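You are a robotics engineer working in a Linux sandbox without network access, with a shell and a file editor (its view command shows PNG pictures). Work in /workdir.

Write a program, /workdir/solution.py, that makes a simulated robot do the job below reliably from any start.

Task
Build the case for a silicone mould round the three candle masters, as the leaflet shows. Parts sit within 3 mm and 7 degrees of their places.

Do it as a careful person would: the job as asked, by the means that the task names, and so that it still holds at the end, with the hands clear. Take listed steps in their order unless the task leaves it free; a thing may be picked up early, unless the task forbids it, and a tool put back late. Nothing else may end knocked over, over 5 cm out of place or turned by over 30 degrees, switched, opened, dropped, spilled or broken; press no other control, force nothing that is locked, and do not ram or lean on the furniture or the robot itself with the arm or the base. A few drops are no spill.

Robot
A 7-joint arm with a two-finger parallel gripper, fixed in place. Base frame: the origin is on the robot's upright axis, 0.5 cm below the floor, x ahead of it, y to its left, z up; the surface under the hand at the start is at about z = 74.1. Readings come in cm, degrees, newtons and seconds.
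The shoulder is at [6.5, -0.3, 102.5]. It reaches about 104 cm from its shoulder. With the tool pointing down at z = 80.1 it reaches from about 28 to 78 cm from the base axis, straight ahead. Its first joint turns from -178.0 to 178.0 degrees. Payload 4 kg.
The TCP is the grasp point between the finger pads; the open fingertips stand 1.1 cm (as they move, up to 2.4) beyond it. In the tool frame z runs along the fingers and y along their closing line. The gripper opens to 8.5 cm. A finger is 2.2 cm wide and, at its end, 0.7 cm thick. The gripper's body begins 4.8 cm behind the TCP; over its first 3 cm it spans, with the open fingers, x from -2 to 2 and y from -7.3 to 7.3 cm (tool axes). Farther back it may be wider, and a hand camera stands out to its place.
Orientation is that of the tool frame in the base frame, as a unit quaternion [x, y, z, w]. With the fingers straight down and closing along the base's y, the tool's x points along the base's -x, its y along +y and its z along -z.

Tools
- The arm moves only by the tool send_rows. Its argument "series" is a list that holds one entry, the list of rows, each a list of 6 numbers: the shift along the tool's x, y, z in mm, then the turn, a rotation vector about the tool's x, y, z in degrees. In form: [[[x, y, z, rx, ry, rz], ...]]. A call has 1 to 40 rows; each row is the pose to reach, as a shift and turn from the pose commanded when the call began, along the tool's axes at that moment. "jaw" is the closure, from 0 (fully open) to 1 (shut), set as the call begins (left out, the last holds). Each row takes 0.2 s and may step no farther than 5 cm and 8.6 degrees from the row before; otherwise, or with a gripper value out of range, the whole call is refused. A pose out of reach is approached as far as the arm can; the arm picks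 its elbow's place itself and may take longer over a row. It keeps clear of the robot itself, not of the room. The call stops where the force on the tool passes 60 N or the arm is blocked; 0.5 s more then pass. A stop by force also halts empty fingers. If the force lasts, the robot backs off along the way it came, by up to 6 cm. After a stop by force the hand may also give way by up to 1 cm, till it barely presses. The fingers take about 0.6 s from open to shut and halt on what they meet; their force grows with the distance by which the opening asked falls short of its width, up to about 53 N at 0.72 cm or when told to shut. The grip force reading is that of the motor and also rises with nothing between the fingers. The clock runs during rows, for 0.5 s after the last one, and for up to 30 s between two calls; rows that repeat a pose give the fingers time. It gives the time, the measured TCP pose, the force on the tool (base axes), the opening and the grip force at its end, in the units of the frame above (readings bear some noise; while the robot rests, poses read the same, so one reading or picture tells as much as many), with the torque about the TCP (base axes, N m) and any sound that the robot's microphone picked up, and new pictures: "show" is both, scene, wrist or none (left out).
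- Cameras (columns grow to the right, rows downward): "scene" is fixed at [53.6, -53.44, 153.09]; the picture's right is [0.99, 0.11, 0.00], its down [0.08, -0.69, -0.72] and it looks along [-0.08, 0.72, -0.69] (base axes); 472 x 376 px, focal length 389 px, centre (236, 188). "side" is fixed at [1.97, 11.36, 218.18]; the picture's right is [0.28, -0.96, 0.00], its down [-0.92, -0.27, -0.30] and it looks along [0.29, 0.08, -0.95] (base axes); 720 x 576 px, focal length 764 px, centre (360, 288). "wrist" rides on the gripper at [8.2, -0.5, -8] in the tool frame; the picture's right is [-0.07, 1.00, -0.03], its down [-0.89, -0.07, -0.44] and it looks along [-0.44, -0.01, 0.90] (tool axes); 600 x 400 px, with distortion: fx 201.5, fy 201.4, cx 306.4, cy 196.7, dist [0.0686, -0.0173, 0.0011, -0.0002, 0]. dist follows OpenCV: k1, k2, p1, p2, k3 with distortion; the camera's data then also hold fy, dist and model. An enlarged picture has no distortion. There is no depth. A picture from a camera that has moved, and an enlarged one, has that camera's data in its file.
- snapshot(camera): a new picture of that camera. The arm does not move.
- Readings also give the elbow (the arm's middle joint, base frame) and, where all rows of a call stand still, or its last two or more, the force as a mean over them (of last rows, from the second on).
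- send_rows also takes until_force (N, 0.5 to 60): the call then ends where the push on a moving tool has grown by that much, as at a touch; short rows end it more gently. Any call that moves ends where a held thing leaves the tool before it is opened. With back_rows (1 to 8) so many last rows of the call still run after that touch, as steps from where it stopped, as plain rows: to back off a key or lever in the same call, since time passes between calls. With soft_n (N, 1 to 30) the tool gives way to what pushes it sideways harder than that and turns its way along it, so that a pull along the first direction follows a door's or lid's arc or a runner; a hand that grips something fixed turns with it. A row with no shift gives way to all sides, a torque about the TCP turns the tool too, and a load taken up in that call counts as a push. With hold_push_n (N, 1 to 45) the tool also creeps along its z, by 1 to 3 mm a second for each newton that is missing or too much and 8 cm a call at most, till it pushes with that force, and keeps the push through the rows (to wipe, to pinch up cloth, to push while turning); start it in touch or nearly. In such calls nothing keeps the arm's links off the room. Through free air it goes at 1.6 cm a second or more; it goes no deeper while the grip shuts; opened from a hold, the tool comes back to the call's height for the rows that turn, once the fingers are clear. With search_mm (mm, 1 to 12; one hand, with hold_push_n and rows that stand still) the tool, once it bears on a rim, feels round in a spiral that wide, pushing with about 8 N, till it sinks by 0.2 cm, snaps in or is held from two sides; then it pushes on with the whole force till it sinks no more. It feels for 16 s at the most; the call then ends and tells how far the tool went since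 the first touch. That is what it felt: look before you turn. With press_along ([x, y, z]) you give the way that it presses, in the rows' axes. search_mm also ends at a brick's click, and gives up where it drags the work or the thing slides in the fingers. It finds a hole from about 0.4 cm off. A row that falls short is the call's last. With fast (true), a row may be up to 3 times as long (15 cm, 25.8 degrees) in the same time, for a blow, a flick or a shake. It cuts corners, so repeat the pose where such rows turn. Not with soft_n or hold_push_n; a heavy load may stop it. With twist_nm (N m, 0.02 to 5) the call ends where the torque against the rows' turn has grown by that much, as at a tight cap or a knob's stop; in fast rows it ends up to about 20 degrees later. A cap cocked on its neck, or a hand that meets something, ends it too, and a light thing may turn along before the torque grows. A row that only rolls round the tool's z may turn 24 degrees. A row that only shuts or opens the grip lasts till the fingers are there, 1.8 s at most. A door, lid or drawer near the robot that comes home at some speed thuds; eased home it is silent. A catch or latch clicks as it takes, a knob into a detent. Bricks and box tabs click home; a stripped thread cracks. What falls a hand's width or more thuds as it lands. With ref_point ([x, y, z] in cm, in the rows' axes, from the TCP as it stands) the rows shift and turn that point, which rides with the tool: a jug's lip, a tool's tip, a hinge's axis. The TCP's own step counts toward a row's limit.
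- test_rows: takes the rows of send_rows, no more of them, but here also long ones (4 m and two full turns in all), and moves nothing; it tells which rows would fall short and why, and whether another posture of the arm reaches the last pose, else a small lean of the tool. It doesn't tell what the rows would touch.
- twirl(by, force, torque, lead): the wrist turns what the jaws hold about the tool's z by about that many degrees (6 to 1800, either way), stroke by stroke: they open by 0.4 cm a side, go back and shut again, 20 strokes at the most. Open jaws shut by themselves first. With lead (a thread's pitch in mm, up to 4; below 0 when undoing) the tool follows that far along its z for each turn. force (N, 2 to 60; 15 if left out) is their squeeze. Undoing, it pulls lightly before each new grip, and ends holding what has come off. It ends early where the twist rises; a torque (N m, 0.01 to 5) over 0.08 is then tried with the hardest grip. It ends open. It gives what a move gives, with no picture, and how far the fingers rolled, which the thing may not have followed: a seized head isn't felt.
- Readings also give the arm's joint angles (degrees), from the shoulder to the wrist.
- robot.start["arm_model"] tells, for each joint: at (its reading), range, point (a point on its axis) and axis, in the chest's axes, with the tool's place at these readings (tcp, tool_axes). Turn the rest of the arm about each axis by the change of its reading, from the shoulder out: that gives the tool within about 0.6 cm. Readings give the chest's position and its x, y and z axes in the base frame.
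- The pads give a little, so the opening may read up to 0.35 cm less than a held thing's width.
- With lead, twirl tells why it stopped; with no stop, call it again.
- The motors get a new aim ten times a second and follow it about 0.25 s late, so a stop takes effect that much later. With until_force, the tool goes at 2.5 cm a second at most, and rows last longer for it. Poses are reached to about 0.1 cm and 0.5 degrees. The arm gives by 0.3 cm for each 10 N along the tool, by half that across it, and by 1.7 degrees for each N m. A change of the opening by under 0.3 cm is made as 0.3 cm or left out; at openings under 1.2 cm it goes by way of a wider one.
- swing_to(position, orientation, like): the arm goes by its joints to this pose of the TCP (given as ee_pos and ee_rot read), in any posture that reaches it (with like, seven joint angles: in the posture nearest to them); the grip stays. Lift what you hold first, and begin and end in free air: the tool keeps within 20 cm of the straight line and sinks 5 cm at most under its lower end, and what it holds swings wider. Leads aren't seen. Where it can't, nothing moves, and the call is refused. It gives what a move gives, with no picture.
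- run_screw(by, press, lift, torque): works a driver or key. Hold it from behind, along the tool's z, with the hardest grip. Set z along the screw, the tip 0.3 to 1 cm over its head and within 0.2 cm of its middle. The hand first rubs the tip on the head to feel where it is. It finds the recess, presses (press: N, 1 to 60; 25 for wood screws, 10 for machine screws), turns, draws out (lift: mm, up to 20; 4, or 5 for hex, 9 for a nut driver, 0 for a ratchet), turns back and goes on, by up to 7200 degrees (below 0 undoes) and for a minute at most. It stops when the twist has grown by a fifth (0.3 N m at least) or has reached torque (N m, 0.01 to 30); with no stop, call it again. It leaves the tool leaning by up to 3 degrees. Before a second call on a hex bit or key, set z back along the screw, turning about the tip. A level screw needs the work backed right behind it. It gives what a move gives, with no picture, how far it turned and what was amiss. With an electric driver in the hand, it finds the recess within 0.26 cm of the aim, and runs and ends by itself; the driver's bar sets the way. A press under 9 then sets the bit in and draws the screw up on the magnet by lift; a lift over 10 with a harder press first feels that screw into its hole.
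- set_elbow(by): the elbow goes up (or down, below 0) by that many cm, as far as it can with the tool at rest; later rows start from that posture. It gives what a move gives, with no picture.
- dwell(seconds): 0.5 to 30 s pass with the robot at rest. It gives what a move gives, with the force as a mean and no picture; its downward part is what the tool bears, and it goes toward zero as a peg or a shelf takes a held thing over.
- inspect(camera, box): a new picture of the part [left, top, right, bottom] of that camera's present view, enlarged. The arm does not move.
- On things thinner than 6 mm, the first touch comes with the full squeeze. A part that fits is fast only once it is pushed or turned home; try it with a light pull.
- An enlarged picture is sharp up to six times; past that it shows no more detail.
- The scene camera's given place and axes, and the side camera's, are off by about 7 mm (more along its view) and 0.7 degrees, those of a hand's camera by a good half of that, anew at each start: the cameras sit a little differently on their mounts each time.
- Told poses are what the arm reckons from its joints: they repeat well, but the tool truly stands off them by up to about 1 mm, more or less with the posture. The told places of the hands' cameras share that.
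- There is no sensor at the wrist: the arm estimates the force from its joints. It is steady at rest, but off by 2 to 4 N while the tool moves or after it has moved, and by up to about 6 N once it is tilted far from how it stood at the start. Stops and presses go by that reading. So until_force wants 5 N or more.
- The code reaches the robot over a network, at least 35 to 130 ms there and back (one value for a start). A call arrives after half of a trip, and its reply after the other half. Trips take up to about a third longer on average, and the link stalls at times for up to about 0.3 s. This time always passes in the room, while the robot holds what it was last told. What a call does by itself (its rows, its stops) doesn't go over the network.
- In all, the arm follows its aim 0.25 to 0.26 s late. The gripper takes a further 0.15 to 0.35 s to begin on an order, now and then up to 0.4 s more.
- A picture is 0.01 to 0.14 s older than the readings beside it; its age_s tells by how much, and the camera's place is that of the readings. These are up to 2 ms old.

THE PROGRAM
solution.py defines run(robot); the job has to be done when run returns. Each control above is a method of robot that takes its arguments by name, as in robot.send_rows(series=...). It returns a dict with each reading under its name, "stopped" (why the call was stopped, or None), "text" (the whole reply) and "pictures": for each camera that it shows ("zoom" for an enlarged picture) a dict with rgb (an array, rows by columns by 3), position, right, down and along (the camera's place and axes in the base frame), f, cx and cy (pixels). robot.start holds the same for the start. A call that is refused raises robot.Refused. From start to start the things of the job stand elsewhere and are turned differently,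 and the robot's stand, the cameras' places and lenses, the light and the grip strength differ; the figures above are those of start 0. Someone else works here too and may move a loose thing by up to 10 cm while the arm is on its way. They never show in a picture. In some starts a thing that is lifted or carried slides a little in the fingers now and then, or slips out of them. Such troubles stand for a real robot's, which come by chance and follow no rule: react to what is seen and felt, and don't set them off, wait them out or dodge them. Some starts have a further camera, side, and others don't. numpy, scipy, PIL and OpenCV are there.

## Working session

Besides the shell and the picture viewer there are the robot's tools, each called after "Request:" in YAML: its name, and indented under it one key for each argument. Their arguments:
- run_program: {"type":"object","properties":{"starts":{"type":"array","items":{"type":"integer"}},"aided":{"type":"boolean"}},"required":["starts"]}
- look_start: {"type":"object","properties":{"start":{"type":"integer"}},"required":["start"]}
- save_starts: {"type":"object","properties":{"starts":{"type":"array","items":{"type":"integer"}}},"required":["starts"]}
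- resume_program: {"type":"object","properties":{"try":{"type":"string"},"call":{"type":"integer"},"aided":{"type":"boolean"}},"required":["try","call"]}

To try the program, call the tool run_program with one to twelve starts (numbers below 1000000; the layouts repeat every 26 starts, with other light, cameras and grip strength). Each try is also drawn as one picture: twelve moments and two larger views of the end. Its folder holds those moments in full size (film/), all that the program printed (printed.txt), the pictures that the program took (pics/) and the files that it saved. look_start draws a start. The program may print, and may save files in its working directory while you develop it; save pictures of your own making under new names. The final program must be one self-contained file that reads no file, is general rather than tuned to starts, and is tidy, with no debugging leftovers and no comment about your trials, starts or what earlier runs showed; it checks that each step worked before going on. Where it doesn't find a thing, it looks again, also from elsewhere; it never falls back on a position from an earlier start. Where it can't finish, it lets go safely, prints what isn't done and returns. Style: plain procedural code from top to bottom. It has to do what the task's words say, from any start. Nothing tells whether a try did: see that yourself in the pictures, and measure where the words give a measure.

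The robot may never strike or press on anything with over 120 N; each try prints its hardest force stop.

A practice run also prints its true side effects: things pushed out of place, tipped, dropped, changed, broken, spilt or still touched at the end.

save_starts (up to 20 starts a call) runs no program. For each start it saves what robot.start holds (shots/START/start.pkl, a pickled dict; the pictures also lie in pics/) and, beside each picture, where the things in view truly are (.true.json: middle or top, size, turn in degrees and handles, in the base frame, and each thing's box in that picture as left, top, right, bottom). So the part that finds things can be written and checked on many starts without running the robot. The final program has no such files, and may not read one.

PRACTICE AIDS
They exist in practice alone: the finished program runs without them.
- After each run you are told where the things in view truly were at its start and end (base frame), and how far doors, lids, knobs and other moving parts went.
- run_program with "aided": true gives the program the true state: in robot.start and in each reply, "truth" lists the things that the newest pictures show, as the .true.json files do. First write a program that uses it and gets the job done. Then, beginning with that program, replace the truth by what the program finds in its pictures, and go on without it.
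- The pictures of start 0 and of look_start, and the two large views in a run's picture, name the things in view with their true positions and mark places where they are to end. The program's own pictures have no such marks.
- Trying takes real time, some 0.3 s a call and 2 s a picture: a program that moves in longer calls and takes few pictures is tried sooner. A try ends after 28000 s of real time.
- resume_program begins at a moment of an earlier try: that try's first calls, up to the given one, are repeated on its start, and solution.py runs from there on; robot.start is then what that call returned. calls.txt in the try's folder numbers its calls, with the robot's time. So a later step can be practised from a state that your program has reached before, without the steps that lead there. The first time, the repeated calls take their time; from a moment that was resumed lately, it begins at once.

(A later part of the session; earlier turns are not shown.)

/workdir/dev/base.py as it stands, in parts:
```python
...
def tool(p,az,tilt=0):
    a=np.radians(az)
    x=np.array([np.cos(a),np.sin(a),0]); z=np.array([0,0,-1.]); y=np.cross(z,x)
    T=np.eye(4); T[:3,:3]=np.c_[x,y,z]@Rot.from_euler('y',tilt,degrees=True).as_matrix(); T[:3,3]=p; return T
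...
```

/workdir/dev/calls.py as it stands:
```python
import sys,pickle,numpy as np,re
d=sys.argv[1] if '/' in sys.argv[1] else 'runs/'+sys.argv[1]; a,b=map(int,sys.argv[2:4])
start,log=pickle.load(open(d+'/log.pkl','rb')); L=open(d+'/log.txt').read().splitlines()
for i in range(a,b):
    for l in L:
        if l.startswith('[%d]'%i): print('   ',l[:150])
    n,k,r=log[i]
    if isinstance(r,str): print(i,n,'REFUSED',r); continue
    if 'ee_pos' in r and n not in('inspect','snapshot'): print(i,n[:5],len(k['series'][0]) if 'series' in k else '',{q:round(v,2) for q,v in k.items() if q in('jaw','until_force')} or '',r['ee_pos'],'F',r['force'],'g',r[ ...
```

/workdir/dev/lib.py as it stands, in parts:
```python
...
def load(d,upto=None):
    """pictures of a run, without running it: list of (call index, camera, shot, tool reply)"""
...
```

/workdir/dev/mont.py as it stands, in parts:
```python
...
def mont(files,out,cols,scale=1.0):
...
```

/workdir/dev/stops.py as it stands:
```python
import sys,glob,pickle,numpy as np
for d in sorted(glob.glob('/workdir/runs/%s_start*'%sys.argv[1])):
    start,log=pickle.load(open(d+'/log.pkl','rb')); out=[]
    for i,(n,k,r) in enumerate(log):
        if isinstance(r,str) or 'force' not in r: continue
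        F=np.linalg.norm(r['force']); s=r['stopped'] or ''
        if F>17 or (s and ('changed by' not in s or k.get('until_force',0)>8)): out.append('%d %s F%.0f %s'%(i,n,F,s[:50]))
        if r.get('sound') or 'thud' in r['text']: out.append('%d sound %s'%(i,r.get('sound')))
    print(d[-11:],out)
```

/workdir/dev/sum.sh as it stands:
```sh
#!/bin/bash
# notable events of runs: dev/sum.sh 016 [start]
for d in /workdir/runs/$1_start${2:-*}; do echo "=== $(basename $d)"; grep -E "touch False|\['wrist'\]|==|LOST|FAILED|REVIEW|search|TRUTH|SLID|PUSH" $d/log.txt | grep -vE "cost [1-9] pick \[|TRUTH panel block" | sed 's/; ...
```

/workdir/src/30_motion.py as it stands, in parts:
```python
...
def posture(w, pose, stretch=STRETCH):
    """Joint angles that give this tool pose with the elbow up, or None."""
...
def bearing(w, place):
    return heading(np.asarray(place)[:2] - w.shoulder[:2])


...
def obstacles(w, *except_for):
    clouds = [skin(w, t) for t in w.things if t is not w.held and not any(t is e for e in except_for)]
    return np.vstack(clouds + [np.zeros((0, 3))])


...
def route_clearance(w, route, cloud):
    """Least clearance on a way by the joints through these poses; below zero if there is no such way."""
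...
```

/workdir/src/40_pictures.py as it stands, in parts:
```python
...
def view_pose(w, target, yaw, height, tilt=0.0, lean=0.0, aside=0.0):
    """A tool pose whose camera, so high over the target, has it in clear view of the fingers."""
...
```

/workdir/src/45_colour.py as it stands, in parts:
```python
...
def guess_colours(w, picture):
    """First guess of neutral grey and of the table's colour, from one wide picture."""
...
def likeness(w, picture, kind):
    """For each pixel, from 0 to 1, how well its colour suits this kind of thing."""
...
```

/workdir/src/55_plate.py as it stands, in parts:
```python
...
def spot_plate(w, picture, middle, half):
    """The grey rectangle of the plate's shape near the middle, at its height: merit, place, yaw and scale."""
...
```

Request:
run_program:
  starts: [208,210,211,212,214,215,219,220,221,223,224,225]
  aided: true

```text
start 208: the program ran to its end; ended at 595 s after 380 calls; force stops 0; side effects: none; picture: runs/025_start208/film.png
truly, at the start (base frame, cm): mould case plate middle [61.6, 24.3, 75.3], turned -54.0 degrees; corner post middle [56.6, 1.8, 78.5], turned -69.0 degrees; corner post middle [53.9, -4.7, 78.5], turned -68.0 degrees; corner post middle [61.7, -5.2, 78.5], turned -74.0 degrees; corner post middle [61.7, -17.0, 78.5], turned -42.0 degrees; bubble candle master middle [42.5, 21.5, 76.7], turned 72.0 degrees; fluted candle master middle [14.5, 56.3, 76.8], turned -39.0 degrees; stepped candle master middle [44.5, 37.0, 76.7], turned -37.0 degrees; long wall panel middle [43.4, 59.7, 78.0], turned 111.0 degrees; short wall panel middle [39.1, 58.0, 78.0], turned 111.0 degrees; tie bar middle [27.7, 37.9, 74.9], turned -113.0 degrees; long wall panel middle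 [74.5, -1.2, 78.0], turned 126.0 degrees; short wall panel middle [70.8, -3.9, 78.0], turned 126.0 degrees; tie bar middle [80.3, 8.3, 74.9], turned 62.0 degrees; panel block middle [72.6, -2.6, 75.1], turned -54.0 degrees
truly, at the end (base frame, cm): mould case plate middle [61.6, 24.3, 75.3], turned -54.0 degrees; corner post middle [59.5, 35.8, 79.3], turned -54.0 degrees; corner post middle [71.8, 18.7, 79.3], turned 36.0 degrees; corner post middle [63.7, 12.9, 79.3], turned -54.0 degrees; corner post middle [51.4, 29.9, 79.3], turned 36.0 degrees; bubble candle master middle [57.9, 29.5, 78.4], turned 36.0 degrees; fluted candle master middle [61.6, 24.3, 78.4], turned -144.0 degrees; stepped candle master middle [65.3, 19.3, 78.4], turned -144.0 degrees; long wall panel middle [57.6, 21.4, 79.1], turned -54.0 degrees; short wall panel middle [67.8, 15.9, 79.1], turned 36.0 degrees; tie bar middle [55.5, 32.9, 83.5], turned -54.0 degrees; long wall panel middle [65.7, 27.3, 79.1], turned 126.0 degrees; short wall panel middle [55.5, 32.8, 79.1], turned -144.0 degrees; tie bar middle [67.7, 15.8, 83.5], turned 126.0 degrees; panel block middle [72.6, -2.6, 75.1], turned -54.0 degrees
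The case is built.

start 210: the program ran to its end; ended at 637 s after 388 calls; force stops 0; side effects: none; picture: runs/025_start210/film.png
truly, at the start (base frame, cm): mould case plate middle [58.7, 36.4, 74.3], turned 145.0 degrees; corner post middle [45.2, 14.5, 77.4], turned -59.0 degrees; corner post middle [46.7, 10.6, 77.4], turned -55.0 degrees; corner post middle [69.3, 6.7, 77.4], turned -6.0 degrees; corner post middle [56.6, 14.1, 77.4], turned -46.0 degrees; bubble candle master middle [30.0, 52.9, 75.6], turned 171.0 degrees; fluted candle master middle [46.9, 25.0, 75.7], turned 12.0 degrees; stepped candle master middle [24.1, 71.9, 75.6], turned 117.0 degrees; long wall panel middle [45.3, 63.8, 76.9], turned 85.0 degrees; short wall panel middle [41.2, 64.2, 76.9], turned 85.0 degrees; tie bar middle [36.1, 46.1, 73.9], turned -83.0 degrees; long wall panel middle [78.1, 21.0, 76.9], turned 137.0 degrees; short wall panel middle [75.3, 18.0, 76.9], turned 137.0 degrees; tie bar middle [72.1, -5.3, 73.9], turned 16.0 degrees
truly, at the end (base frame, cm): mould case plate middle [58.7, 36.4, 74.3], turned 145.0 degrees; corner post middle [69.1, 34.6, 78.2], turned 55.0 degrees; corner post middle [53.6, 45.6, 78.2], turned -35.0 degrees; corner post middle [48.4, 38.2, 78.2], turned 55.0 degrees; corner post middle [63.9, 27.3, 78.2], turned -35.0 degrees; bubble candle master middle [54.1, 39.6, 77.3], turned 145.0 degrees; fluted candle master middle [58.7, 36.4, 77.3], turned -35.0 degrees; stepped candle master middle [63.4, 33.1, 77.3], turned 55.0 degrees; long wall panel middle [61.4, 40.1, 77.9], turned -35.0 degrees; short wall panel middle [51.0, 41.9, 77.9], turned 55.0 degrees; tie bar middle [51.0, 41.9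, 82.2], turned -35.0 degrees; long wall panel middle [56.1, 32.8, 77.9], turned 145.0 degrees; short wall panel middle [66.5, 31.0, 77.9], turned -125.0 degrees; tie bar middle [66.5, 31.0, 82.2], turned 145.0 degrees
The case is built.

start 211: the program ran to its end; ended at 602 s after 358 calls; force stops 0; side effects: none; picture: runs/025_start211/film.png
truly, at the start (base frame, cm): mould case plate middle [59.2, 23.8, 73.3], turned 50.0 degrees; corner post middle [60.5, 8.9, 76.1], turned -88.0 degrees; corner post middle [56.4, 1.9, 76.1], turned -80.0 degrees; corner post middle [66.1, 4.3, 76.1], turned -63.0 degrees; corner post middle [66.5, -5.8, 76.1], turned -77.0 degrees; bubble candle master middle [55.9, 40.4, 74.5], turned -150.0 degrees; fluted candle master middle [35.8, 46.5, 74.6], turned -179.0 degrees; stepped candle master middle [36.0, 36.5, 74.5], turned 39.0 degrees; long wall panel middle [47.6, 62.2, 75.7], turned 151.0 degrees; short wall panel middle [45.6, 58.6, 75.7], turned 151.0 degrees; tie bar middle [23.5, 69.1, 72.9], turned -70.0 degrees; long wall panel middle [73.8, 11.4, 75.7], turned 130.0 degrees; short wall panel middle [70.7, 8.8, 75.7], turned 130.0 degrees; tie bar middle [76.9, -10.5, 72.9], turned 160.0 degrees; panel block middle [46.6, 60.4, 73.1], turned -29.0 degrees
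truly, at the end (base frame, cm): mould case plate middle [59.2, 23.8, 73.3], turned 50.0 degrees; corner post middle [68.5, 28.2, 76.9], turned 140.0 degrees; corner post middle [56.7, 13.9, 76.9], turned -130.0 degrees; corner post middle [61.8, 33.8, 76.9], turned -130.0 degrees; corner post middle [49.9, 19.6, 76.9], turned -40.0 degrees; bubble candle master middle [62.7, 28.1, 76.0], turned -130.0 degrees; fluted candle master middle [59.2, 23.9, 76.1], turned 140.0 degrees; stepped candle master middle [55.6, 19.6, 76.0], turned 50.0 degrees; long wall panel middle [55.9, 26.7, 76.7], turned -130.0 degrees; short wall panel middle [53.3, 16.7, 76.7], turned -40.0 degrees; tie bar middle [53.3, 16.7, 80.7], turned -130.0 degrees; long wall panel middle [62.6, 21.1, 76.7], turned -130.0 degrees; short wall panel middle [65.2, 31.0, 76.7], turned 140.0 degrees; tie bar middle [65.1, 31.0, 80.7], turned 50.0 degrees; panel block middle [46.7, 60.7, 73.1], turned -29.0 degrees
The case is built.

start 212: the program ran to its end; ended at 422 s after 234 calls; force stops 0; side effects: none; picture: runs/025_start212/film.png
truly, at the start (base frame, cm): mould case plate middle [45.6, 44.8, 76.4], turned 140.0 degrees; corner post middle [48.0, 24.7, 79.3], turned -44.0 degrees; corner post middle [59.1, 20.2, 79.3], turned -27.0 degrees; corner post middle [66.2, 17.2, 79.3], turned -65.0 degrees; corner post middle [79.9, 11.8, 79.3], turned -21.0 degrees; bubble candle master middle [41.2, 75.9, 77.7], turned 138.0 degrees; fluted candle master middle [22.2, 45.7, 77.7], turned -6.0 degrees; stepped candle master middle [8.9, 53.0, 77.7], turned -122.0 degrees; long wall panel middle [22.1, 69.2, 78.9], turned 134.0 degrees; short wall panel middle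 [18.5, 65.7, 78.9], turned 134.0 degrees; tie bar middle [1.4, 60.5, 76.0], turned -21.0 degrees; long wall panel middle [72.4, 30.7, 78.9], turned 123.0 degrees; short wall panel middle [68.2, 28.0, 78.9], turned 123.0 degrees; tie bar middle [48.2, 19.3, 76.0], turned 49.0 degrees; panel block middle [20.3, 67.4, 76.2], turned -46.0 degrees
truly, at the end (base frame, cm): mould case plate middle [47.6, 52.6, 76.4], turned 139.0 degrees; corner post middle [59.8, 49.1, 80.1], turned -41.0 degrees; corner post middle [42.6, 64.2, 80.1], turned 49.0 degrees; corner post middle [52.6, 41.0, 80.1], turned -42.0 degrees; corner post middle [35.4, 56.1, 80.1], turned 49.0 degrees; bubble candle master middle [42.4, 57.1, 79.2], turned 138.0 degrees; fluted candle master middle [47.6, 52.6, 79.3], turned 48.0 degrees; stepped candle master middle [52.7, 48.1, 79.2], turned 138.0 degrees; long wall panel middle [22.1, 69.2, 78.9], turned 134.0 degrees; short wall panel middle [18.5, 65.7, 78.9], turned 134.0 degrees; tie bar middle [1.4, 60.5, 76.0], turned -21.0 degrees; long wall panel middle [72.4, 30.7, 78.9], turned 123.0 degrees; short wall panel middle [68.2, 28.0, 78.9], turned 123.0 degrees; tie bar middle [48.2, 19.3, 76.0], turned 49.0 degrees; panel block middle [20.3, 67.4, 76.2], turned -46.0 degrees
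Not in place: long panel, long panel, short panel, short panel, tie bar, tie bar

start 214: the program ran to its end; ended at 717 s after 447 calls; force stops 0; side effects: none; picture: runs/025_start214/film.png
truly, at the start (base frame, cm): mould case plate middle [28.4, 43.4, 75.8], turned 95.0 degrees; corner post middle [49.1, 27.3, 78.6], turned -7.0 degrees; corner post middle [47.9, 20.4, 78.6], turned -47.0 degrees; corner post middle [55.2, 22.4, 78.6], turned -40.0 degrees; corner post middle [46.7, 12.9, 78.6], turned -8.0 degrees; bubble candle master middle [5.6, 45.1, 77.0], turned 134.0 degrees; fluted candle master middle [-0.7, 78.0, 77.1], turned 171.0 degrees; stepped candle master middle [-18.8, 57.9, 77.0], turned 11.0 degrees; long wall panel middle [3.4, 63.4, 78.2], turned 133.0 degrees; short wall panel middle [-0.2, 60.0, 78.2], turned 133.0 degrees; tie bar middle [16.6, 69.0, 75.4], turned -164.0 degrees; long wall panel middle [60.0, 35.5, 78.2], turned 149.0 degrees; short wall panel middle [57.4, 31.2, 78.2], turned 149.0 degrees; tie bar middle [64.7, 7.1, 75.4], turned 39.0 degrees; panel block middle [1.6, 61.7, 75.6], turned -47.0 degrees
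truly, at the end (base frame, cm): mould case plate middle [28.4, 43.4, 75.8], turned 95.0 degrees; corner post middle [24.1, 31.6, 79.4], turned 95.0 degrees; corner post middle [32.7, 55.2, 79.4], turned 5.0 degrees; corner post middle [22.0, 54.2, 79.4], turned 95.0 degrees; corner post middle [34.8, 32.6, 79.4], turned -85.0 degrees; bubble candle master middle [27.7, 50.2, 78.5], turned 95.0 degrees; fluted candle master middle [28.4, 43.4, 78.6], turned -175.0 degrees; stepped candle master middle [29.0, 36.6, 78.5], turned 6.0 degrees; long wall panel middle [23.0, 42.8, 79.1], turned 95.0 degrees; short wall panel middle [29.5, 32.1, 79.1], turned 6.0 degrees; tie bar middle [29.5, 32.1, 83.2], turned 96.0 degrees; long wall panel middle [33.8, 43.9, 79.1], turned -85.0 degrees; short wall panel middle [27.3, 54.7, 79.1], turned -175.0 degrees; tie bar middle [27.4, 54.7, 83.2], turned 96.0 degrees; panel block middle [1.6, 61.7, 75.6], turned -47.0 degrees
The case is built.

start 215: the program ran to its end; ended at 1143 s after 873 calls; force stops 0; side effects: none; picture: runs/025_start215/film.png
truly, at the start (base frame, cm): mould case plate middle [50.7, 42.1, 73.5], turned -122.0 degrees; corner post middle [60.6, 27.0, 76.6], turned -55.0 degrees; corner post middle [47.5, 25.1, 76.6], turned -78.0 degrees; corner post middle [49.8, 17.2, 76.6], turned -8.0 degrees; corner post middle [57.8, 14.5, 76.6], turned -83.0 degrees; bubble candle master middle [51.0, 75.8, 74.9], turned -61.0 degrees; fluted candle master middle [41.9, 52.9, 74.9], turned 52.0 degrees; stepped candle master middle [24.4, 49.3, 74.9], turned 163.0 degrees; long wall panel middle [32.9, 65.1, 76.1], turned 130.0 degrees; short wall panel middle [29.9, 62.6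, 76.1], turned 130.0 degrees; tie bar middle [20.8, 60.0, 73.1], turned -124.0 degrees; long wall panel middle [76.5, 26.7, 76.1], turned 113.0 degrees; short wall panel middle [73.0, 25.1, 76.1], turned 113.0 degrees; tie bar middle [67.4, 4.9, 73.1], turned -34.0 degrees; panel block middle [74.8, 25.9, 73.3], turned -67.0 degrees
truly, at the end (base frame, cm): mould case plate middle [50.7, 42.1, 73.5], turned -122.0 degrees; corner post middle [51.8, 51.7, 77.4], turned -122.0 degrees; corner post middle [58.9, 47.4, 77.4], turned -121.0 degrees; corner post middle [49.7, 32.4, 77.4], turned 58.0 degrees; corner post middle [42.6, 36.8, 77.4], turned -122.0 degrees; bubble candle master middle [53.5, 46.6, 76.5], turned -32.0 degrees; fluted candle master middle [50.7, 42.0, 76.5], turned -32.0 degrees; stepped candle master middle [48.0, 37.6, 76.5], turned 148.0 degrees; long wall panel middle [54.2, 39.8, 77.1], turned 59.0 degrees; short wall panel middle [55.3, 49.6, 77.1], turned -32.0 degrees; tie bar middle [20.8, 60.0, 73.1], turned -124.0 degrees; long wall panel middle [47.2, 44.2, 77.1], turned -121.0 degrees; short wall panel middle [46.2, 34.6, 77.1], turned 148.0 degrees; tie bar middle [56.7, 15.1, 73.1], turned -74.0 degrees; panel block middle [75.0, 26.0, 73.3], turned -67.0 degrees
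Not in place: tie bar, tie bar

start 219: the program crashed; ended at 282 s after 166 calls; force stops 0; side effects: none; picture: runs/025_start219/film.png
truly, at the start (base frame, cm): mould case plate middle [33.6, 31.8, 73.6], turned -148.0 degrees; corner post middle [38.0, 57.5, 76.8], turned -47.0 degrees; corner post middle [48.0, 26.8, 76.8], turned -41.0 degrees; corner post middle [50.3, 7.8, 76.8], turned -5.0 degrees; corner post middle [51.3, 2.4, 76.8], turned -81.0 degrees; bubble candle master middle [6.2, 51.2, 75.0], turned 131.0 degrees; fluted candle master middle [55.6, 20.0, 75.1], turned -42.0 degrees; stepped candle master middle [24.1, 43.4, 75.0], turned 169.0 degrees; long wall panel middle [15.3, 66.8, 76.3], turned 110.0 degrees; short wall panel middle [10.8, 65.2, 76.3], turned 110.0 degrees; tie bar middle [-5.7, 67.2, 73.2], turned 44.0 degrees; long wall panel middle [73.4, 26.1, 76.3], turned 134.0 degrees; short wall panel middle [69.9, 22.8, 76.3], turned 134.0 degrees; tie bar middle [72.5, 0.4, 73.2], turned -22.0 degrees
truly, at the end (base frame, cm): mould case plate middle [33.6, 31.8, 73.6], turned -148.0 degrees; corner post middle [38.0, 57.5, 76.8], turned -47.0 degrees; corner post middle [48.0, 26.8, 76.8], turned -41.0 degrees; corner post middle [50.5, 16.6, 76.8], turned -18.0 degrees; corner post middle [51.3, 2.4, 76.8], turned -81.0 degrees; bubble candle master middle [28.1, 28.4, 76.7], turned 32.0 degrees; fluted candle master middle [33.6, 31.9, 76.7], turned -57.0 degrees; stepped candle master middle [39.2, 35.4, 76.7], turned 122.0 degrees; long wall panel middle [15.3, 66.8, 76.3], turned 110.0 degrees; short wall panel middle [10.8, 65.2, 76.3], turned 110.0 degrees; tie bar middle [-5.7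, 67.2, 73.2], turned 44.0 degrees; long wall panel middle [73.4, 26.1, 76.3], turned 134.0 degrees; short wall panel middle [69.9, 22.8, 76.3], turned 134.0 degrees; tie bar middle [72.5, 0.4, 73.2], turned -22.0 degrees; panel block middle [71.6, 24.5, 73.4], turned -46.0 degrees
Traceback (most recent call last):
  File "solution.py", line 1841, in run
    try: _run(ROB)
         ~~~~^^^^^
  File "solution.py", line 1792, in run
    build(w)
    ~~~~~^^^
  File "solution.py", line 1753, in build
    if not open_seats(w) or not seek(w, w.plate) or not fill(w, open_seats(w)[0]):
                                                        ~~~~^^^^^^^^^^^^^^^^^^^^^
  File "solution.py", line 1725, in fill
    went_well = plan and carry_out(w, plan)
                         ~~~~~~~~~^^^^^^^^^
  File "solution.py", line 1672, in carry_out
    return put_down(w, plan.rest)
  File "solution.py", line 1625, in put_down
    w.failed_holds += [put.way[0]] * 3 * holding(w)
                      ~~~~~~~~~~~~~~~~~^~~~~~~~~~~~
TypeError: can't multiply sequence by non-int of type 'numpy.bool'

start 220: the program ran to its end; ended at 597 s after 361 calls; force stops 0; side effects: none; picture: runs/025_start220/film.png
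truly, at the start (base frame, cm): mould case plate middle [34.5, 58.2, 75.7], turned 22.0 degrees; corner post middle [47.7, 49.1, 78.7], turned -65.0 degrees; corner post middle [43.9, 37.5, 78.7], turned -59.0 degrees; corner post middle [45.2, 26.3, 78.7], turned -69.0 degrees; corner post middle [49.5, 36.0, 78.7], turned -70.0 degrees; bubble candle master middle [29.0, 43.8, 77.0], turned -124.0 degrees; fluted candle master middle [-0.3, 72.8, 77.1], turned -114.0 degrees; stepped candle master middle [20.9, 48.9, 77.0], turned 15.0 degrees; long wall panel middle [11.9, 79.8, 78.3], turned 143.0 degrees; short wall panel middle [9.6, 76.7, 78.3], turned 143.0 degrees; tie bar middle [-1.1, 63.4, 75.3], turned -111.0 degrees; long wall panel middle [62.3, 43.0, 78.3], turned 153.0 degrees; short wall panel middle [60.5, 39.6, 78.3], turned 153.0 degrees; tie bar middle [66.5, 21.3, 75.3], turned 88.0 degrees
truly, at the end (base frame, cm): mould case plate middle [34.6, 58.4, 75.7], turned 22.0 degrees; corner post middle [27.9, 51.2, 79.5], turned 22.0 degrees; corner post middle [24.8, 58.9, 79.5], turned 22.0 degrees; corner post middle [41.2, 65.5, 79.5], turned -68.0 degrees; corner post middle [44.3, 57.8, 79.5], turned -68.0 degrees; bubble candle master middle [29.7, 56.4, 78.6], turned -68.0 degrees; fluted candle master middle [34.5, 58.3, 78.7], turned 112.0 degrees; stepped candle master middle [39.5, 60.3, 78.6], turned 22.0 degrees; long wall panel middle [36.1, 54.4, 79.3], turned 22.0 degrees; short wall panel middle [42.8, 61.6, 79.3], turned 112.0 degrees; tie bar middle [42.8, 61.6, 83.5], turned -158.0 degrees; long wall panel middle [32.9, 62.2, 79.3], turned -158.0 degrees; short wall panel middle [26.4, 55.0, 79.3], turned -68.0 degrees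; tie bar middle [26.4, 55.0, 83.5], turned -158.0 degrees; panel block middle [10.7, 78.2, 75.5], turned -37.0 degrees
The case is built.

start 221: the program ran to its end; ended at 637 s after 372 calls; force stops 0; side effects: none; picture: runs/025_start221/film.png
truly, at the start (base frame, cm): mould case plate middle [49.3, 33.3, 76.3], turned -171.0 degrees; corner post middle [52.5, 24.9, 79.6], turned -54.0 degrees; corner post middle [48.8, 0.7, 79.6], turned -43.0 degrees; corner post middle [54.6, 9.0, 79.6], turned -59.0 degrees; corner post middle [74.5, -3.9, 79.6], turned -39.0 degrees; bubble candle master middle [21.2, 53.2, 77.8], turned 79.0 degrees; fluted candle master middle [18.4, 46.4, 77.8], turned -158.0 degrees; stepped candle master middle [47.3, 52.8, 77.8], turned -147.0 degrees; long wall panel middle [37.5, 54.2, 79.1], turned 119.0 degrees; short wall panel middle [34.1, 52.3, 79.1], turned 119.0 degrees; tie bar middle [29.4, 38.7, 75.9], turned -63.0 degrees; long wall panel middle [80.3, 14.2, 79.1], turned 119.0 degrees; short wall panel middle [76.8, 12.3, 79.1], turned 119.0 degrees; tie bar middle [59.2, -7.9, 75.9], turned 177.0 degrees; panel block middle [35.8, 53.2, 76.1], turned -61.0 degrees
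truly, at the end (base frame, cm): mould case plate middle [49.3, 33.3, 76.3], turned -171.0 degrees; corner post middle [58.8, 30.5, 80.5], turned -81.0 degrees; corner post middle [57.5, 38.9, 80.5], turned 9.0 degrees; corner post middle [39.9, 36.2, 80.5], turned 9.0 degrees; corner post middle [41.1, 27.8, 80.5], turned 98.0 degrees; bubble candle master middle [44.1, 32.6, 79.5], turned 9.0 degrees; fluted candle master middle [49.4, 33.3, 79.6], turned 99.0 degrees; stepped candle master middle [54.6, 34.2, 79.5], turned -171.0 degrees; long wall panel middle [48.7, 37.5, 80.2], turned 9.0 degrees; short wall panel middle [40.5, 32.0, 80.2], turned 98.0 degrees; tie bar middle [40.5, 32.0, 84.9], turned 8.0 degrees; long wall panel middle [49.9, 29.1, 80.2], turned -171.0 degrees; short wall panel middle [58.1, 34.6, 80.2], turned -81.0 degrees; tie bar middle [58.2, 34.7, 84.9], turned 9.0 degrees; panel block middle [35.8, 53.2, 76.1], turned -61.0 degrees
The case is built.

start 223: the program ran to its end; ended at 651 s after 374 calls; force stops 0; side effects: none; picture: runs/025_start223/film.png
truly, at the start (base frame, cm): mould case plate middle [37.3, 50.8, 75.6], turned -165.0 degrees; corner post middle [41.0, 28.4, 78.7], turned -54.0 degrees; corner post middle [47.7, 31.3, 78.7], turned -58.0 degrees; corner post middle [44.1, 25.8, 78.7], turned -90.0 degrees; corner post middle [48.8, 20.2, 78.7], turned -37.0 degrees; bubble candle master middle [10.5, 53.7, 77.0], turned 169.0 degrees; fluted candle master middle [2.1, 70.8, 77.0], turned 121.0 degrees; stepped candle master middle [21.9, 38.2, 77.0], turned 118.0 degrees; long wall panel middle [25.5, 70.8, 78.2], turned 109.0 degrees; short wall panel middle [21.5, 69.4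, 78.2], turned 109.0 degrees; tie bar middle [-3.7, 80.2, 75.2], turned -146.0 degrees; long wall panel middle [62.4, 36.6, 78.2], turned 132.0 degrees; short wall panel middle [59.3, 33.7, 78.2], turned 132.0 degrees; tie bar middle [74.2, 19.2, 75.2], turned 29.0 degrees; panel block middle [60.8, 35.2, 75.4], turned -48.0 degrees
truly, at the end (base frame, cm): mould case plate middle [37.3, 50.8, 75.6], turned -166.0 degrees; corner post middle [26.9, 52.9, 79.5], turned -76.0 degrees; corner post middle [29.2, 44.1, 79.5], turned 14.0 degrees; corner post middle [47.7, 48.9, 79.5], turned -166.0 degrees; corner post middle [45.4, 57.6, 79.5], turned 15.0 degrees; bubble candle master middle [31.7, 49.5, 78.6], turned -166.0 degrees; fluted candle master middle [37.3, 50.8, 78.6], turned 14.0 degrees; stepped candle master middle [42.8, 52.3, 78.6], turned 105.0 degrees; long wall panel middle [38.4, 46.4, 79.2], turned 14.0 degrees; short wall panel middle [46.5, 53.2, 79.2], turned 105.0 degrees; tie bar middle [46.5, 53.3, 83.5], turned -166.0 degrees; long wall panel middle [36.2, 55.2, 79.2], turned -166.0 degrees; short wall panel middle [28.0, 48.4, 79.2], turned 105.0 degrees; tie bar middle [28.1, 48.5, 83.5], turned -165.0 degrees; panel block middle [60.8, 35.1, 75.4], turned -48.0 degrees
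The case is built.

start 224: the program ran to its end; ended at 614 s after 367 calls; force stops 0; side effects: none; picture: runs/025_start224/film.png
truly, at the start (base frame, cm): mould case plate middle [40.5, 41.7, 71.5], turned 121.0 degrees; corner post middle [53.0, 23.6, 74.3], turned -24.0 degrees; corner post middle [47.8, 21.0, 74.3], turned -41.0 degrees; corner post middle [43.2, 64.2, 74.3], turned -73.0 degrees; corner post middle [58.2, 17.7, 74.3], turned -32.0 degrees; bubble candle master middle [22.9, 49.3, 72.7], turned -113.0 degrees; fluted candle master middle [63.5, 7.6, 72.8], turned 70.0 degrees; stepped candle master middle [58.0, 38.5, 72.7], turned -155.0 degrees; long wall panel middle [32.0, 66.1, 73.9], turned 99.0 degrees; short wall panel middle [27.9, 65.5, 73.9], turned 99.0 degrees; tie bar middle [15.8, 62.9, 71.1], turned -4.0 degrees; long wall panel middle [70.0, 22.9, 73.9], turned 130.0 degrees; short wall panel middle [66.8, 20.2, 73.9], turned 130.0 degrees; tie bar middle [36.4, 26.7, 71.1], turned 38.0 degrees; panel block middle [30.0, 65.8, 71.3], turned -81.0 degrees
truly, at the end (base frame, cm): mould case plate middle [40.5, 41.7, 71.5], turned 121.0 degrees; corner post middle [39.5, 52.3, 75.1], turned -59.0 degrees; corner post middle [49.3, 36.0, 75.1], turned -59.0 degrees; corner post middle [31.7, 47.6, 75.1], turned -59.0 degrees; corner post middle [41.5, 31.3, 75.1], turned -59.0 degrees; bubble candle master middle [37.6, 46.6, 74.2], turned -149.0 degrees; fluted candle master middle [40.5, 41.8, 74.3], turned -149.0 degrees; stepped candle master middle [43.4, 36.9, 74.2], turned -59.0 degrees; long wall panel middle [36.6, 39.5, 74.8], turned 121.0 degrees; short wall panel middle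 [45.4, 33.7, 74.8], turned 31.0 degrees; tie bar middle [35.6, 50.0, 78.8], turned -59.0 degrees; long wall panel middle [44.4, 44.1, 74.8], turned 121.0 degrees; short wall panel middle [35.6, 50.0, 74.8], turned -149.0 degrees; tie bar middle [45.4, 33.7, 78.8], turned -59.0 degrees; panel block middle [29.9, 65.8, 71.3], turned -81.0 degrees
The case is built.

start 225: the program ran to its end; ended at 54 s after 27 calls; force stops 0; side effects: none; picture: runs/025_start225/film.png
truly, at the start (base frame, cm): mould case plate middle [43.2, 44.4, 80.4], turned -160.0 degrees; corner post middle [35.6, 20.2, 83.8], turned -64.0 degrees; corner post middle [51.3, 19.1, 83.8], turned -6.0 degrees; corner post middle [17.9, 49.2, 83.8], turned -6.0 degrees; corner post middle [14.4, 56.1, 83.8], turned -70.0 degrees; bubble candle master middle [48.4, 9.8, 81.9], turned 59.0 degrees; fluted candle master middle [55.2, 9.2, 82.0], turned 168.0 degrees; stepped candle master middle [-2.0, 74.2, 81.9], turned 50.0 degrees; long wall panel middle [30.8, 66.4, 83.3], turned 148.0 degrees; short wall panel middle [28.5, 62.7, 83.3], turned 148.0 degrees; tie bar middle [4.4, 62.1, 80.0], turned -142.0 degrees; long wall panel middle [57.7, 28.6, 83.3], turned 135.0 degrees; short wall panel middle [54.6, 25.4, 83.3], turned 135.0 degrees; tie bar middle [72.8, 9.8, 80.0], turned 41.0 degrees
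truly, at the end (base frame, cm): mould case plate middle [43.2, 44.4, 80.4], turned -160.0 degrees; corner post middle [35.6, 20.2, 83.8], turned -64.0 degrees; corner post middle [51.3, 19.1, 83.8], turned -6.0 degrees; corner post middle [17.9, 49.2, 83.8], turned -6.0 degrees; corner post middle [14.4, 56.1, 83.8], turned -70.0 degrees; bubble candle master middle [48.4, 9.8, 81.9], turned 59.0 degrees; fluted candle master middle [55.2, 9.2, 82.0], turned 168.0 degrees; stepped candle master middle [-2.0, 74.2, 81.9], turned 50.0 degrees; long wall panel middle [30.8, 66.4, 83.3], turned 148.0 degrees; short wall panel middle [28.5, 62.7, 83.3], turned 148.0 degrees; tie bar middle [4.4, 62.1, 80.0], turned -142.0 degrees; long wall panel middle [57.7, 28.6, 83.3], turned 135.0 degrees; short wall panel middle [54.6, 25.4, 83.3], turned 135.0 degrees; tie bar middle [72.8, 9.8, 80.0], turned 41.0 degrees
Nothing is built: the plate was not found.
```

```bash
cd /workdir; dev/sum.sh 025 '*' 16; python3 dev/stops.py 025
```

```text
=== 025_start208
[128] GRASP FAILED row 7: SLIP 0.0 8.1
[131] REVIEW [53.78 -4.77 82.13]
[140] search post 0.84 (([53.78, -4.7 , 78.42]), ([0., 0., 1.]))
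[288] hold SLID [ 0.03 -0.01 -0.95] [-0.1 -0. -0.14] [108 145] [118 145]
[314] hold SLID [-0.24 0.03 0.23] [ 0.22 -0.09 -0.28] [100 128] [108 146]
[369] REVIEW [61.51 24.34 74. ]
=== 025_start210
[74] GRASP FAILED None 6.03 0.39
[77] REVIEW [29.91 52.97 73.19]
[87] search bubble 0.86 (([23.29, 52.93, 75.67]), ([0., 0., 1.]))
[88] TRUTH bubble [23.3, 52.9, 75.6] 171.0 0 z0 0.0
[195] PUSH [ 0.03 -0.02 0.2 ]
[218] PUSH [ 0.04 -0.05 0.2 ]
[377] REVIEW [58.71 36.47 73.08]
=== 025_start211
[231] == long 384.7 cost 10 pick [ 0. -6.] put [0. 0.] x0.0 w0.4 r75 -> seat
[307] hold SLID [ 0.05 -0.1 -0.3 ] [0.38 1.5 0.39] [106 51] [121 61]
[320] == tie 540.3 cost 13 pick [ 0. -18.] put [0. 0.] x0.0 w1.9 r71 -> seat
[330] hold SLID [ 0.09 -0.38 -0.32] [-12.21 -1.32 -0.22] [99 68] [117 109]
[347] REVIEW [59.29 23.83 72.1 ]
=== 025_start212
[23] touch False 1.65
[233] == long 403.5 None
=== 025_start214
[81] hold SLID [ 0.05 -0.01 -0.52] [ 0.14 -0.32 -0.01] [107 56] [113 58]
[94] == fluted 160.1 cost 12 pick [17. 0.] put [17. 0.] x-0.3 w4.3 r78 -> seat
[102] GRASP FAILED row 5: SLIP 2.92 7.09
[105] REVIEW [-0.58 77.91 81.55]
[116] search fluted 0.8 (([-1.09, 77.31, 77.18]), ([0.01, 0.01, 1. ]))
[117] TRUTH fluted [-1.2, 77.4, 77.1] -178.0 0 z0 0.0
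[149] GRASP FAILED row 7: the force on the tool changed by as much as was asked; the commanded pose now lies on the row's lin
[152] REVIEW [-18.73 57.92 74.56]
[166] search stepped 0.84 (([-12.64, 58.72, 76.98]), ([0., 0., 1.]))
[167] TRUTH stepped [-12.7, 58.7, 77.0] 11.0 0 z0 0.0
[263] GRASP FAILED row 8: SLIP 0.0 11.31
[266] REVIEW [55.27 22.43 85.92]
[275] search post 0.88 (([55.16, 22.25, 78.63]), ([0., 0., 1.]))
[379] hold SLID [0.03 0.03 0.35] [-0.12 0.23 -0.22] [110 165] [114 173]
[434] REVIEW [28.43 43.34 74.56]
=== 025_start215
[101] PUSH [-0. 0.01 0.31]
[124] PUSH [0.03 0.05 0.26]
[177] PUSH [0.03 0.05 0.24]
[190] GRASP FAILED row 8: SLIP 0.0 11.31
[193] REVIEW [57.81 14.53 83.8 ]
[202] search post 0.81 (([57.79, 14.45, 76.53]), ([0., 0., 1.]))
[265] PUSH [0.09 0.02 0.26]
[270] == long 439.7 cost 10 pick [ 0. -6.] put [0. 0.] x0.0 w0.4 r75 -> seat
[285] hold SLID [ 0.04 0. -0.47] [0.44 0.68 0.16] [103 178] [138 208]
[292] PUSH [-0.03 -0.02 0.21]
[337] PUSH [0.04 0.09 0.24]
[360] PUSH [0.03 0.06 0.43]
[367] PUSH [0.01 0.15 0.48]
[374] PUSH [-0.01 -0.07 0.43]
[381] PUSH [0.09 0.04 0.4 ]
[388] PUSH [-0.05 0.01 0.41]
=== 025_start219
=== 025_start220
[345] REVIEW [34.46 58.19 74.42]
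=== 025_start221
[302] GRASP FAILED None 3.74 -0.02
[305] REVIEW [29.41 38.67 74.94]
[316] search tie 0.91 (([26.39, 44.95, 75.85]), ([0., 0., 1.]))
[317] TRUTH tie bar [26.3, 45.0, 75.9] -63.0 0 z0 0.0
[361] REVIEW [49.36 33.3 74.96]
=== 025_start223
[83] GRASP FAILED None 6.05 -0.0
[86] REVIEW [ 2.09 70.74 74.4 ]
[97] search fluted 0.8 (([ 7.1 , 64.54, 76.92]), ([0., 0., 1.]))
[98] TRUTH fluted [7.1, 64.6, 77.0] 122.0 0 z0 0.1
[363] REVIEW [37.25 50.78 74.33]
=== 025_start224
[356] REVIEW [40.48 41.74 70.34]
=== 025_start225
25_start208 ['127 send_rows F1 stopped in row 7: the held thing left the tool; th']
25_start210 []
25_start211 []
25_start212 []
25_start214 ['101 send_rows F2 stopped in row 5: the held thing left the tool; th', '148 send_rows F2 stopped in row 7: the force on the tool changed by', '262 send_rows F1 stopped in row 8: the held thing left the tool; th', '262 sound None']
25_start215 ['100 send_rows F2 stopped in row 3: the force on the tool changed by', '123 send_rows F1 stopped in row 3: the force on the tool changed by', '189 send_rows F1 stopped in row 8: the held thing left the tool; th', '189 sound None', '264 send_rows F1 stopped in row 3: the force on the tool changed by']
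25_start219 ['165 swing_to F4 the held thing left the tool; the commanded pose i', '165 sound None']
25_start220 []
25_start221 []
25_start223 []
25_start224 []
25_start225 []
```

```bash
cd /workdir; python3 dev/calls.py 025_start225 0 27 j | cut -c1-150; cat runs/025_start225/log.txt; ls runs/025_start225/pics/*.png; cat dev/mont.py | head -20; python3 dev/mont.py pics/m1.png 3 0.7 runs/025_start225/pics/*zoom.png
```

```text
0 swing   [49.61, 31.87, 120.11] F [-1.8, 0.6, 0.0] g 8.52 0.0 [ 37  26   2  45  -1  98 -89] 
2 swing   [35.19, 32.83, 120.24] F [-1.5, 1.0, 2.0] g 8.52 0.0 [ 46  14  -3  62   1  98 -91] 
4 swing   [44.74, 37.64, 120.03] F [-1.0, -0.9, 0.8] g 8.52 0.0 [ 44  26  -1  46   0  98 -90] 
6 swing   [34.65, 33.54, 120.2] F [-0.5, 0.2, 1.4] g 8.52 0.1 [ 47  14  -3  62   1  98 -91] 
8 swing   [39.1, 42.67, 120.07] F [-0.8, 0.5, 0.1] g 8.52 0.0 [ 52  26   0  46   0  97 -90] 
10 swing   [34.14, 33.75, 120.22] F [-0.8, 0.6, 1.8] g 8.52 0.1 [ 50  14   0  62   0  98 -90] 
12 swing   [56.05, 20.38, 120.06] F [-0.5, -0.8, 0.7] g 8.52 0.0 [ 22  26   0  46   0  97 -90] 
14 swing   [35.51, 31.54, 120.23] F [-0.6, -0.2, 0.2] g 8.52 0.0 [ 46  13  -1  63   0  98 -90] 
16 swing   [27.74, 49.42, 120.04] F [-1.2, -0.2, 0.8] g 8.52 0.0 [ 66  26   0  46   0  98 -90] 
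18 swing   [33.34, 34.35, 120.18] F [-0.7, 0.2, 0.7] g 8.52 0.1 [ 52  14   0  62   0  98 -90] 
20 swing   [59.5, 7.69, 120.02] F [0.2, -0.4, 1.2] g 8.52 0.0 [  8  26   1  46  -1  97 -90] 
22 swing   [42.09, 32.25, 120.25] F [-0.6, -0.3, -0.2] g 8.52 0.1 [ 42  21   0  52   0 101 -90] 
24 swing   [15.21, 53.2, 120.04] F [-1.4, -0.1, 0.8] g 8.52 0.0 [ 79  26  -2  46   1  97 -91] 
26 swing   [20.96, 31.22, 114.1] F [-1.0, -0.1, 0.3] g 8.52 0.0 [ 61   4  -4  84   0  91 115] 
runs/025_start225/pics/000_scene.png
runs/025_start225/pics/000_side.png
runs/025_start225/pics/000_wrist.png
runs/025_start225/pics/003_zoom.png
runs/025_start225/pics/005_zoom.png
runs/025_start225/pics/007_zoom.png
runs/025_start225/pics/010_zoom.png
runs/025_start225/pics/012_zoom.png
runs/025_start225/pics/014_zoom.png
runs/025_start225/pics/017_zoom.png
runs/025_start225/pics/019_zoom.png
runs/025_start225/pics/021_zoom.png
runs/025_start225/pics/024_zoom.png
runs/025_start225/pics/027_zoom.png
runs/025_start225/pics/029_zoom.png
runs/025_start225/pics/032_zoom.png
import sys,cv2,numpy as np
def mont(files,out,cols,scale=1.0):
    ims=[cv2.imread(f) if isinstance(f,str) else f for f in files]
    ims=[cv2.resize(i,None,fx=scale,fy=scale,interpolation=cv2.INTER_AREA if scale<1 else cv2.INTER_CUBIC) for i in ims]
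    h=max(i.shape[0] for i in ims); w=max(i.shape[1] for i in ims)
    rows=(len(ims)+cols-1)//cols
    M=np.zeros((rows*h,cols*w,3),np.uint8)
    for k,i in enumerate(ims):
        r,c=divmod(k,cols); M[r*h:r*h+i.shape[0],c*w:c*w+i.shape[1]]=i
    cv2.imwrite(out,M)
if __name__=='__main__':
    mont(sys.argv[4:],sys.argv[1],int(sys.argv[2]),float(sys.argv[3]))
```

View /workdir/pics/m1.png

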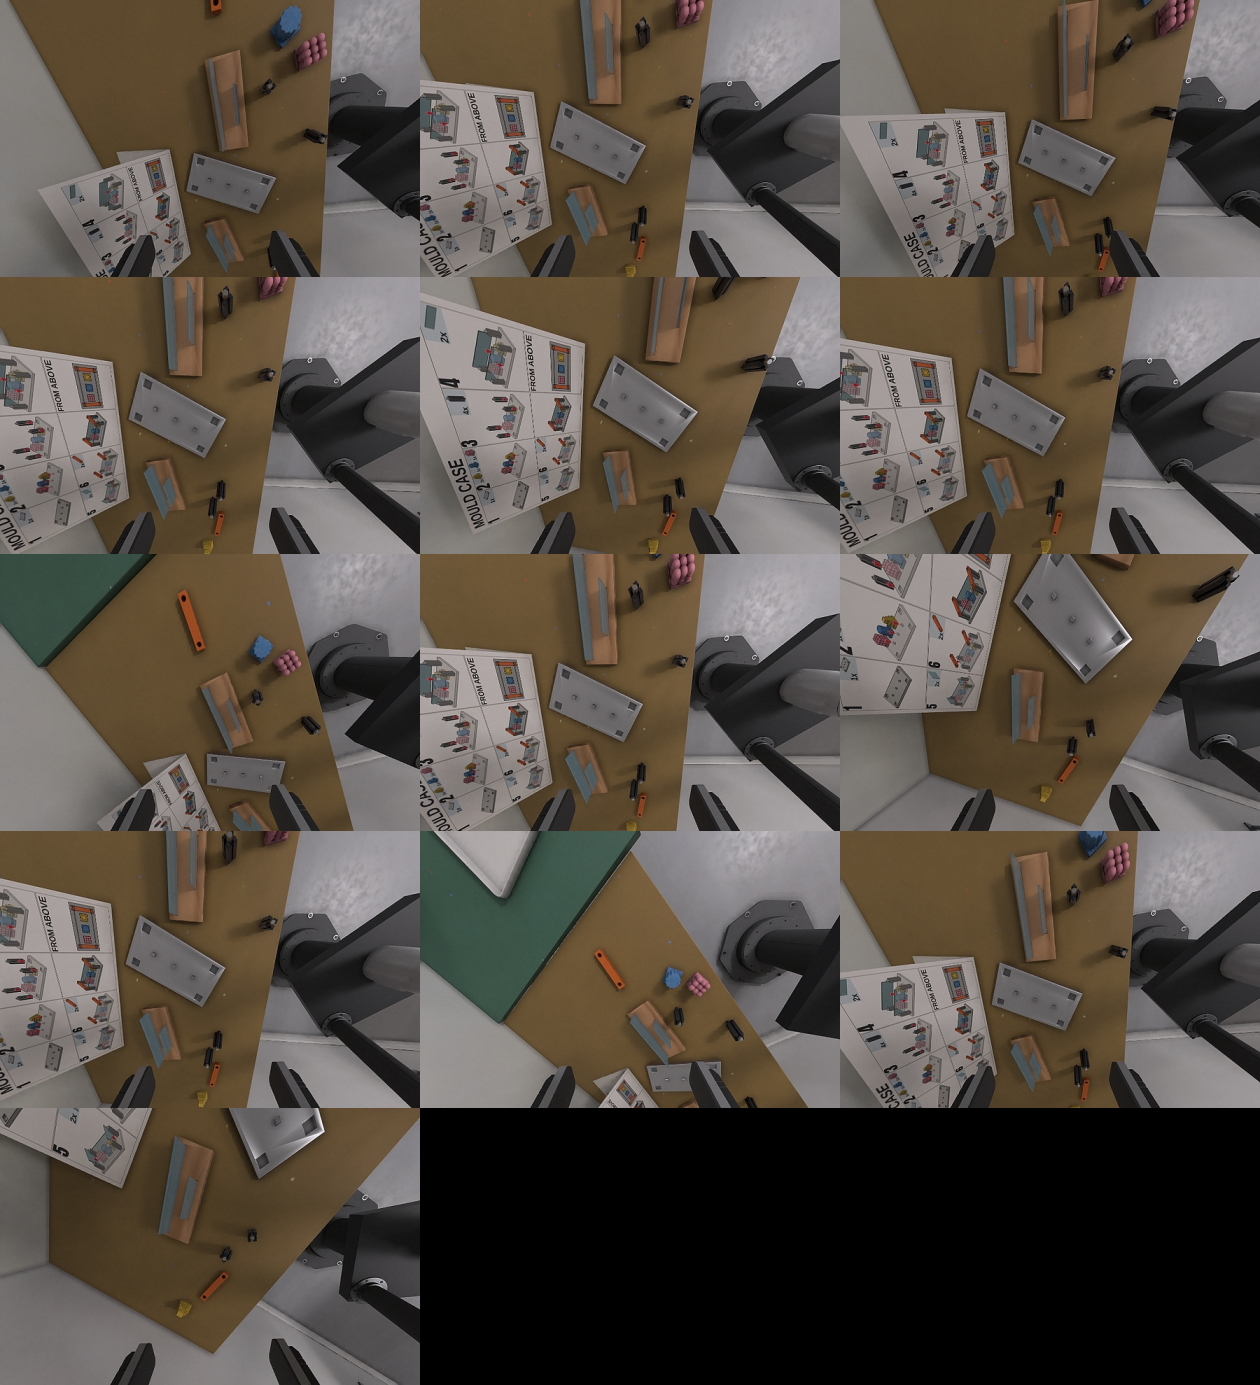

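```bash
cd /workdir && cat > /tmp/a.py <<'EOF'
import sys; sys.path.insert(0,'/workdir/dev')
from lib import *
w,pic,out,log=load('025_start225'); level=w.home[2,3]-28; print(level,w.shoulder)
for j in (0,2,4,6):
    p=pic(j); guess_colours(w,p); r=spot_plate(w,p,np.r_[w.tool[:2,3],level],35); print(r,w.grey,w.table_colour)
    p=pic(j+1); r=spot_plate(w,p,r[1],8); print('  ',r)
    g=view_pose(w,r[1],bearing(w,r[1])-90,42,lean=6,aside=-14); print('  ',g[:3,3],posture(w,g),route_clearance(w,[g],obstacles(w)))
    g=view_pose(w,r[1],bearing(w,r[1])-90,42,lean=6,aside=0); print('  ',g[:3,3],posture(w,g))
mont([np.uint8(255*np.dstack([likeness(w,q,'plate'),0*q.free,likeness(w,q,'table')])) for q in (pic(0),pic(1))],'pics/m1.png',2,.7)
EOF
python3 /tmp/a.py
```

```text
86.05 [  6.    -0.01 102.49]
(np.float64(0.889241631044979), array([43.89, 42.5 , 86.05]), 21, np.float64(0.8988092321440794)) [134.74 130.09 130.77] [90.92 71.73 44.57]
   (np.float64(0.9502963090863145), array([42.14, 42.9 , 86.05]), 21, np.float64(0.8988092321440794))
   [ 33.82  33.01 120.22] [ 49.88  12.94   0.    63.26  -0.    97.8  -89.99] 3.0
   [ 42.71  43.56 120.22] None
(np.float64(0.9273340430901065), array([43.06, 43.39, 86.05]), 21, np.float64(0.8988092321440794)) [148.29 142.88 143.12] [90.79 71.48 44.85]
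   (np.float64(0.9309622285184804), array([42.27, 42.6 , 86.05]), 18, np.float64(0.8988092321440794))
   [ 33.91  32.76 120.22] [ 49.58  12.73   0.    63.53  -0.    97.73 -89.99] 3.0
   [ 42.94  43.37 120.22] None
(np.float64(0.942830063669305), array([42.45, 43.71, 86.05]), 18, np.float64(0.8988092321440794)) [166.29 158.98 157.64] [98.75 77.82 49.31]
   (np.float64(0.905961114894577), array([42.17, 43.07, 86.05]), 21, np.float64(0.8988092321440794))
   [ 33.87  33.17 120.22] [ 49.97  13.16   0.    62.97  -0.    97.87 -89.99] 3.0
   [ 42.64  43.62 120.22] None
(np.float64(0.6347368921647991), array([44.34, 41.02, 86.05]), 21, np.float64(0.8988092321440794)) [139.75 136.08 135.1 ] [97.36 76.75 47.83]
   (np.float64(0.9545031595508955), array([42.22, 42.35, 86.05]), 21, np.float64(0.8988092321440794))
   [ 33.84  32.52 120.22] [ 49.45  12.4    0.    63.96  -0.    97.63 -89.99] 3.0
   [ 42.93  43.16 120.22] None
```

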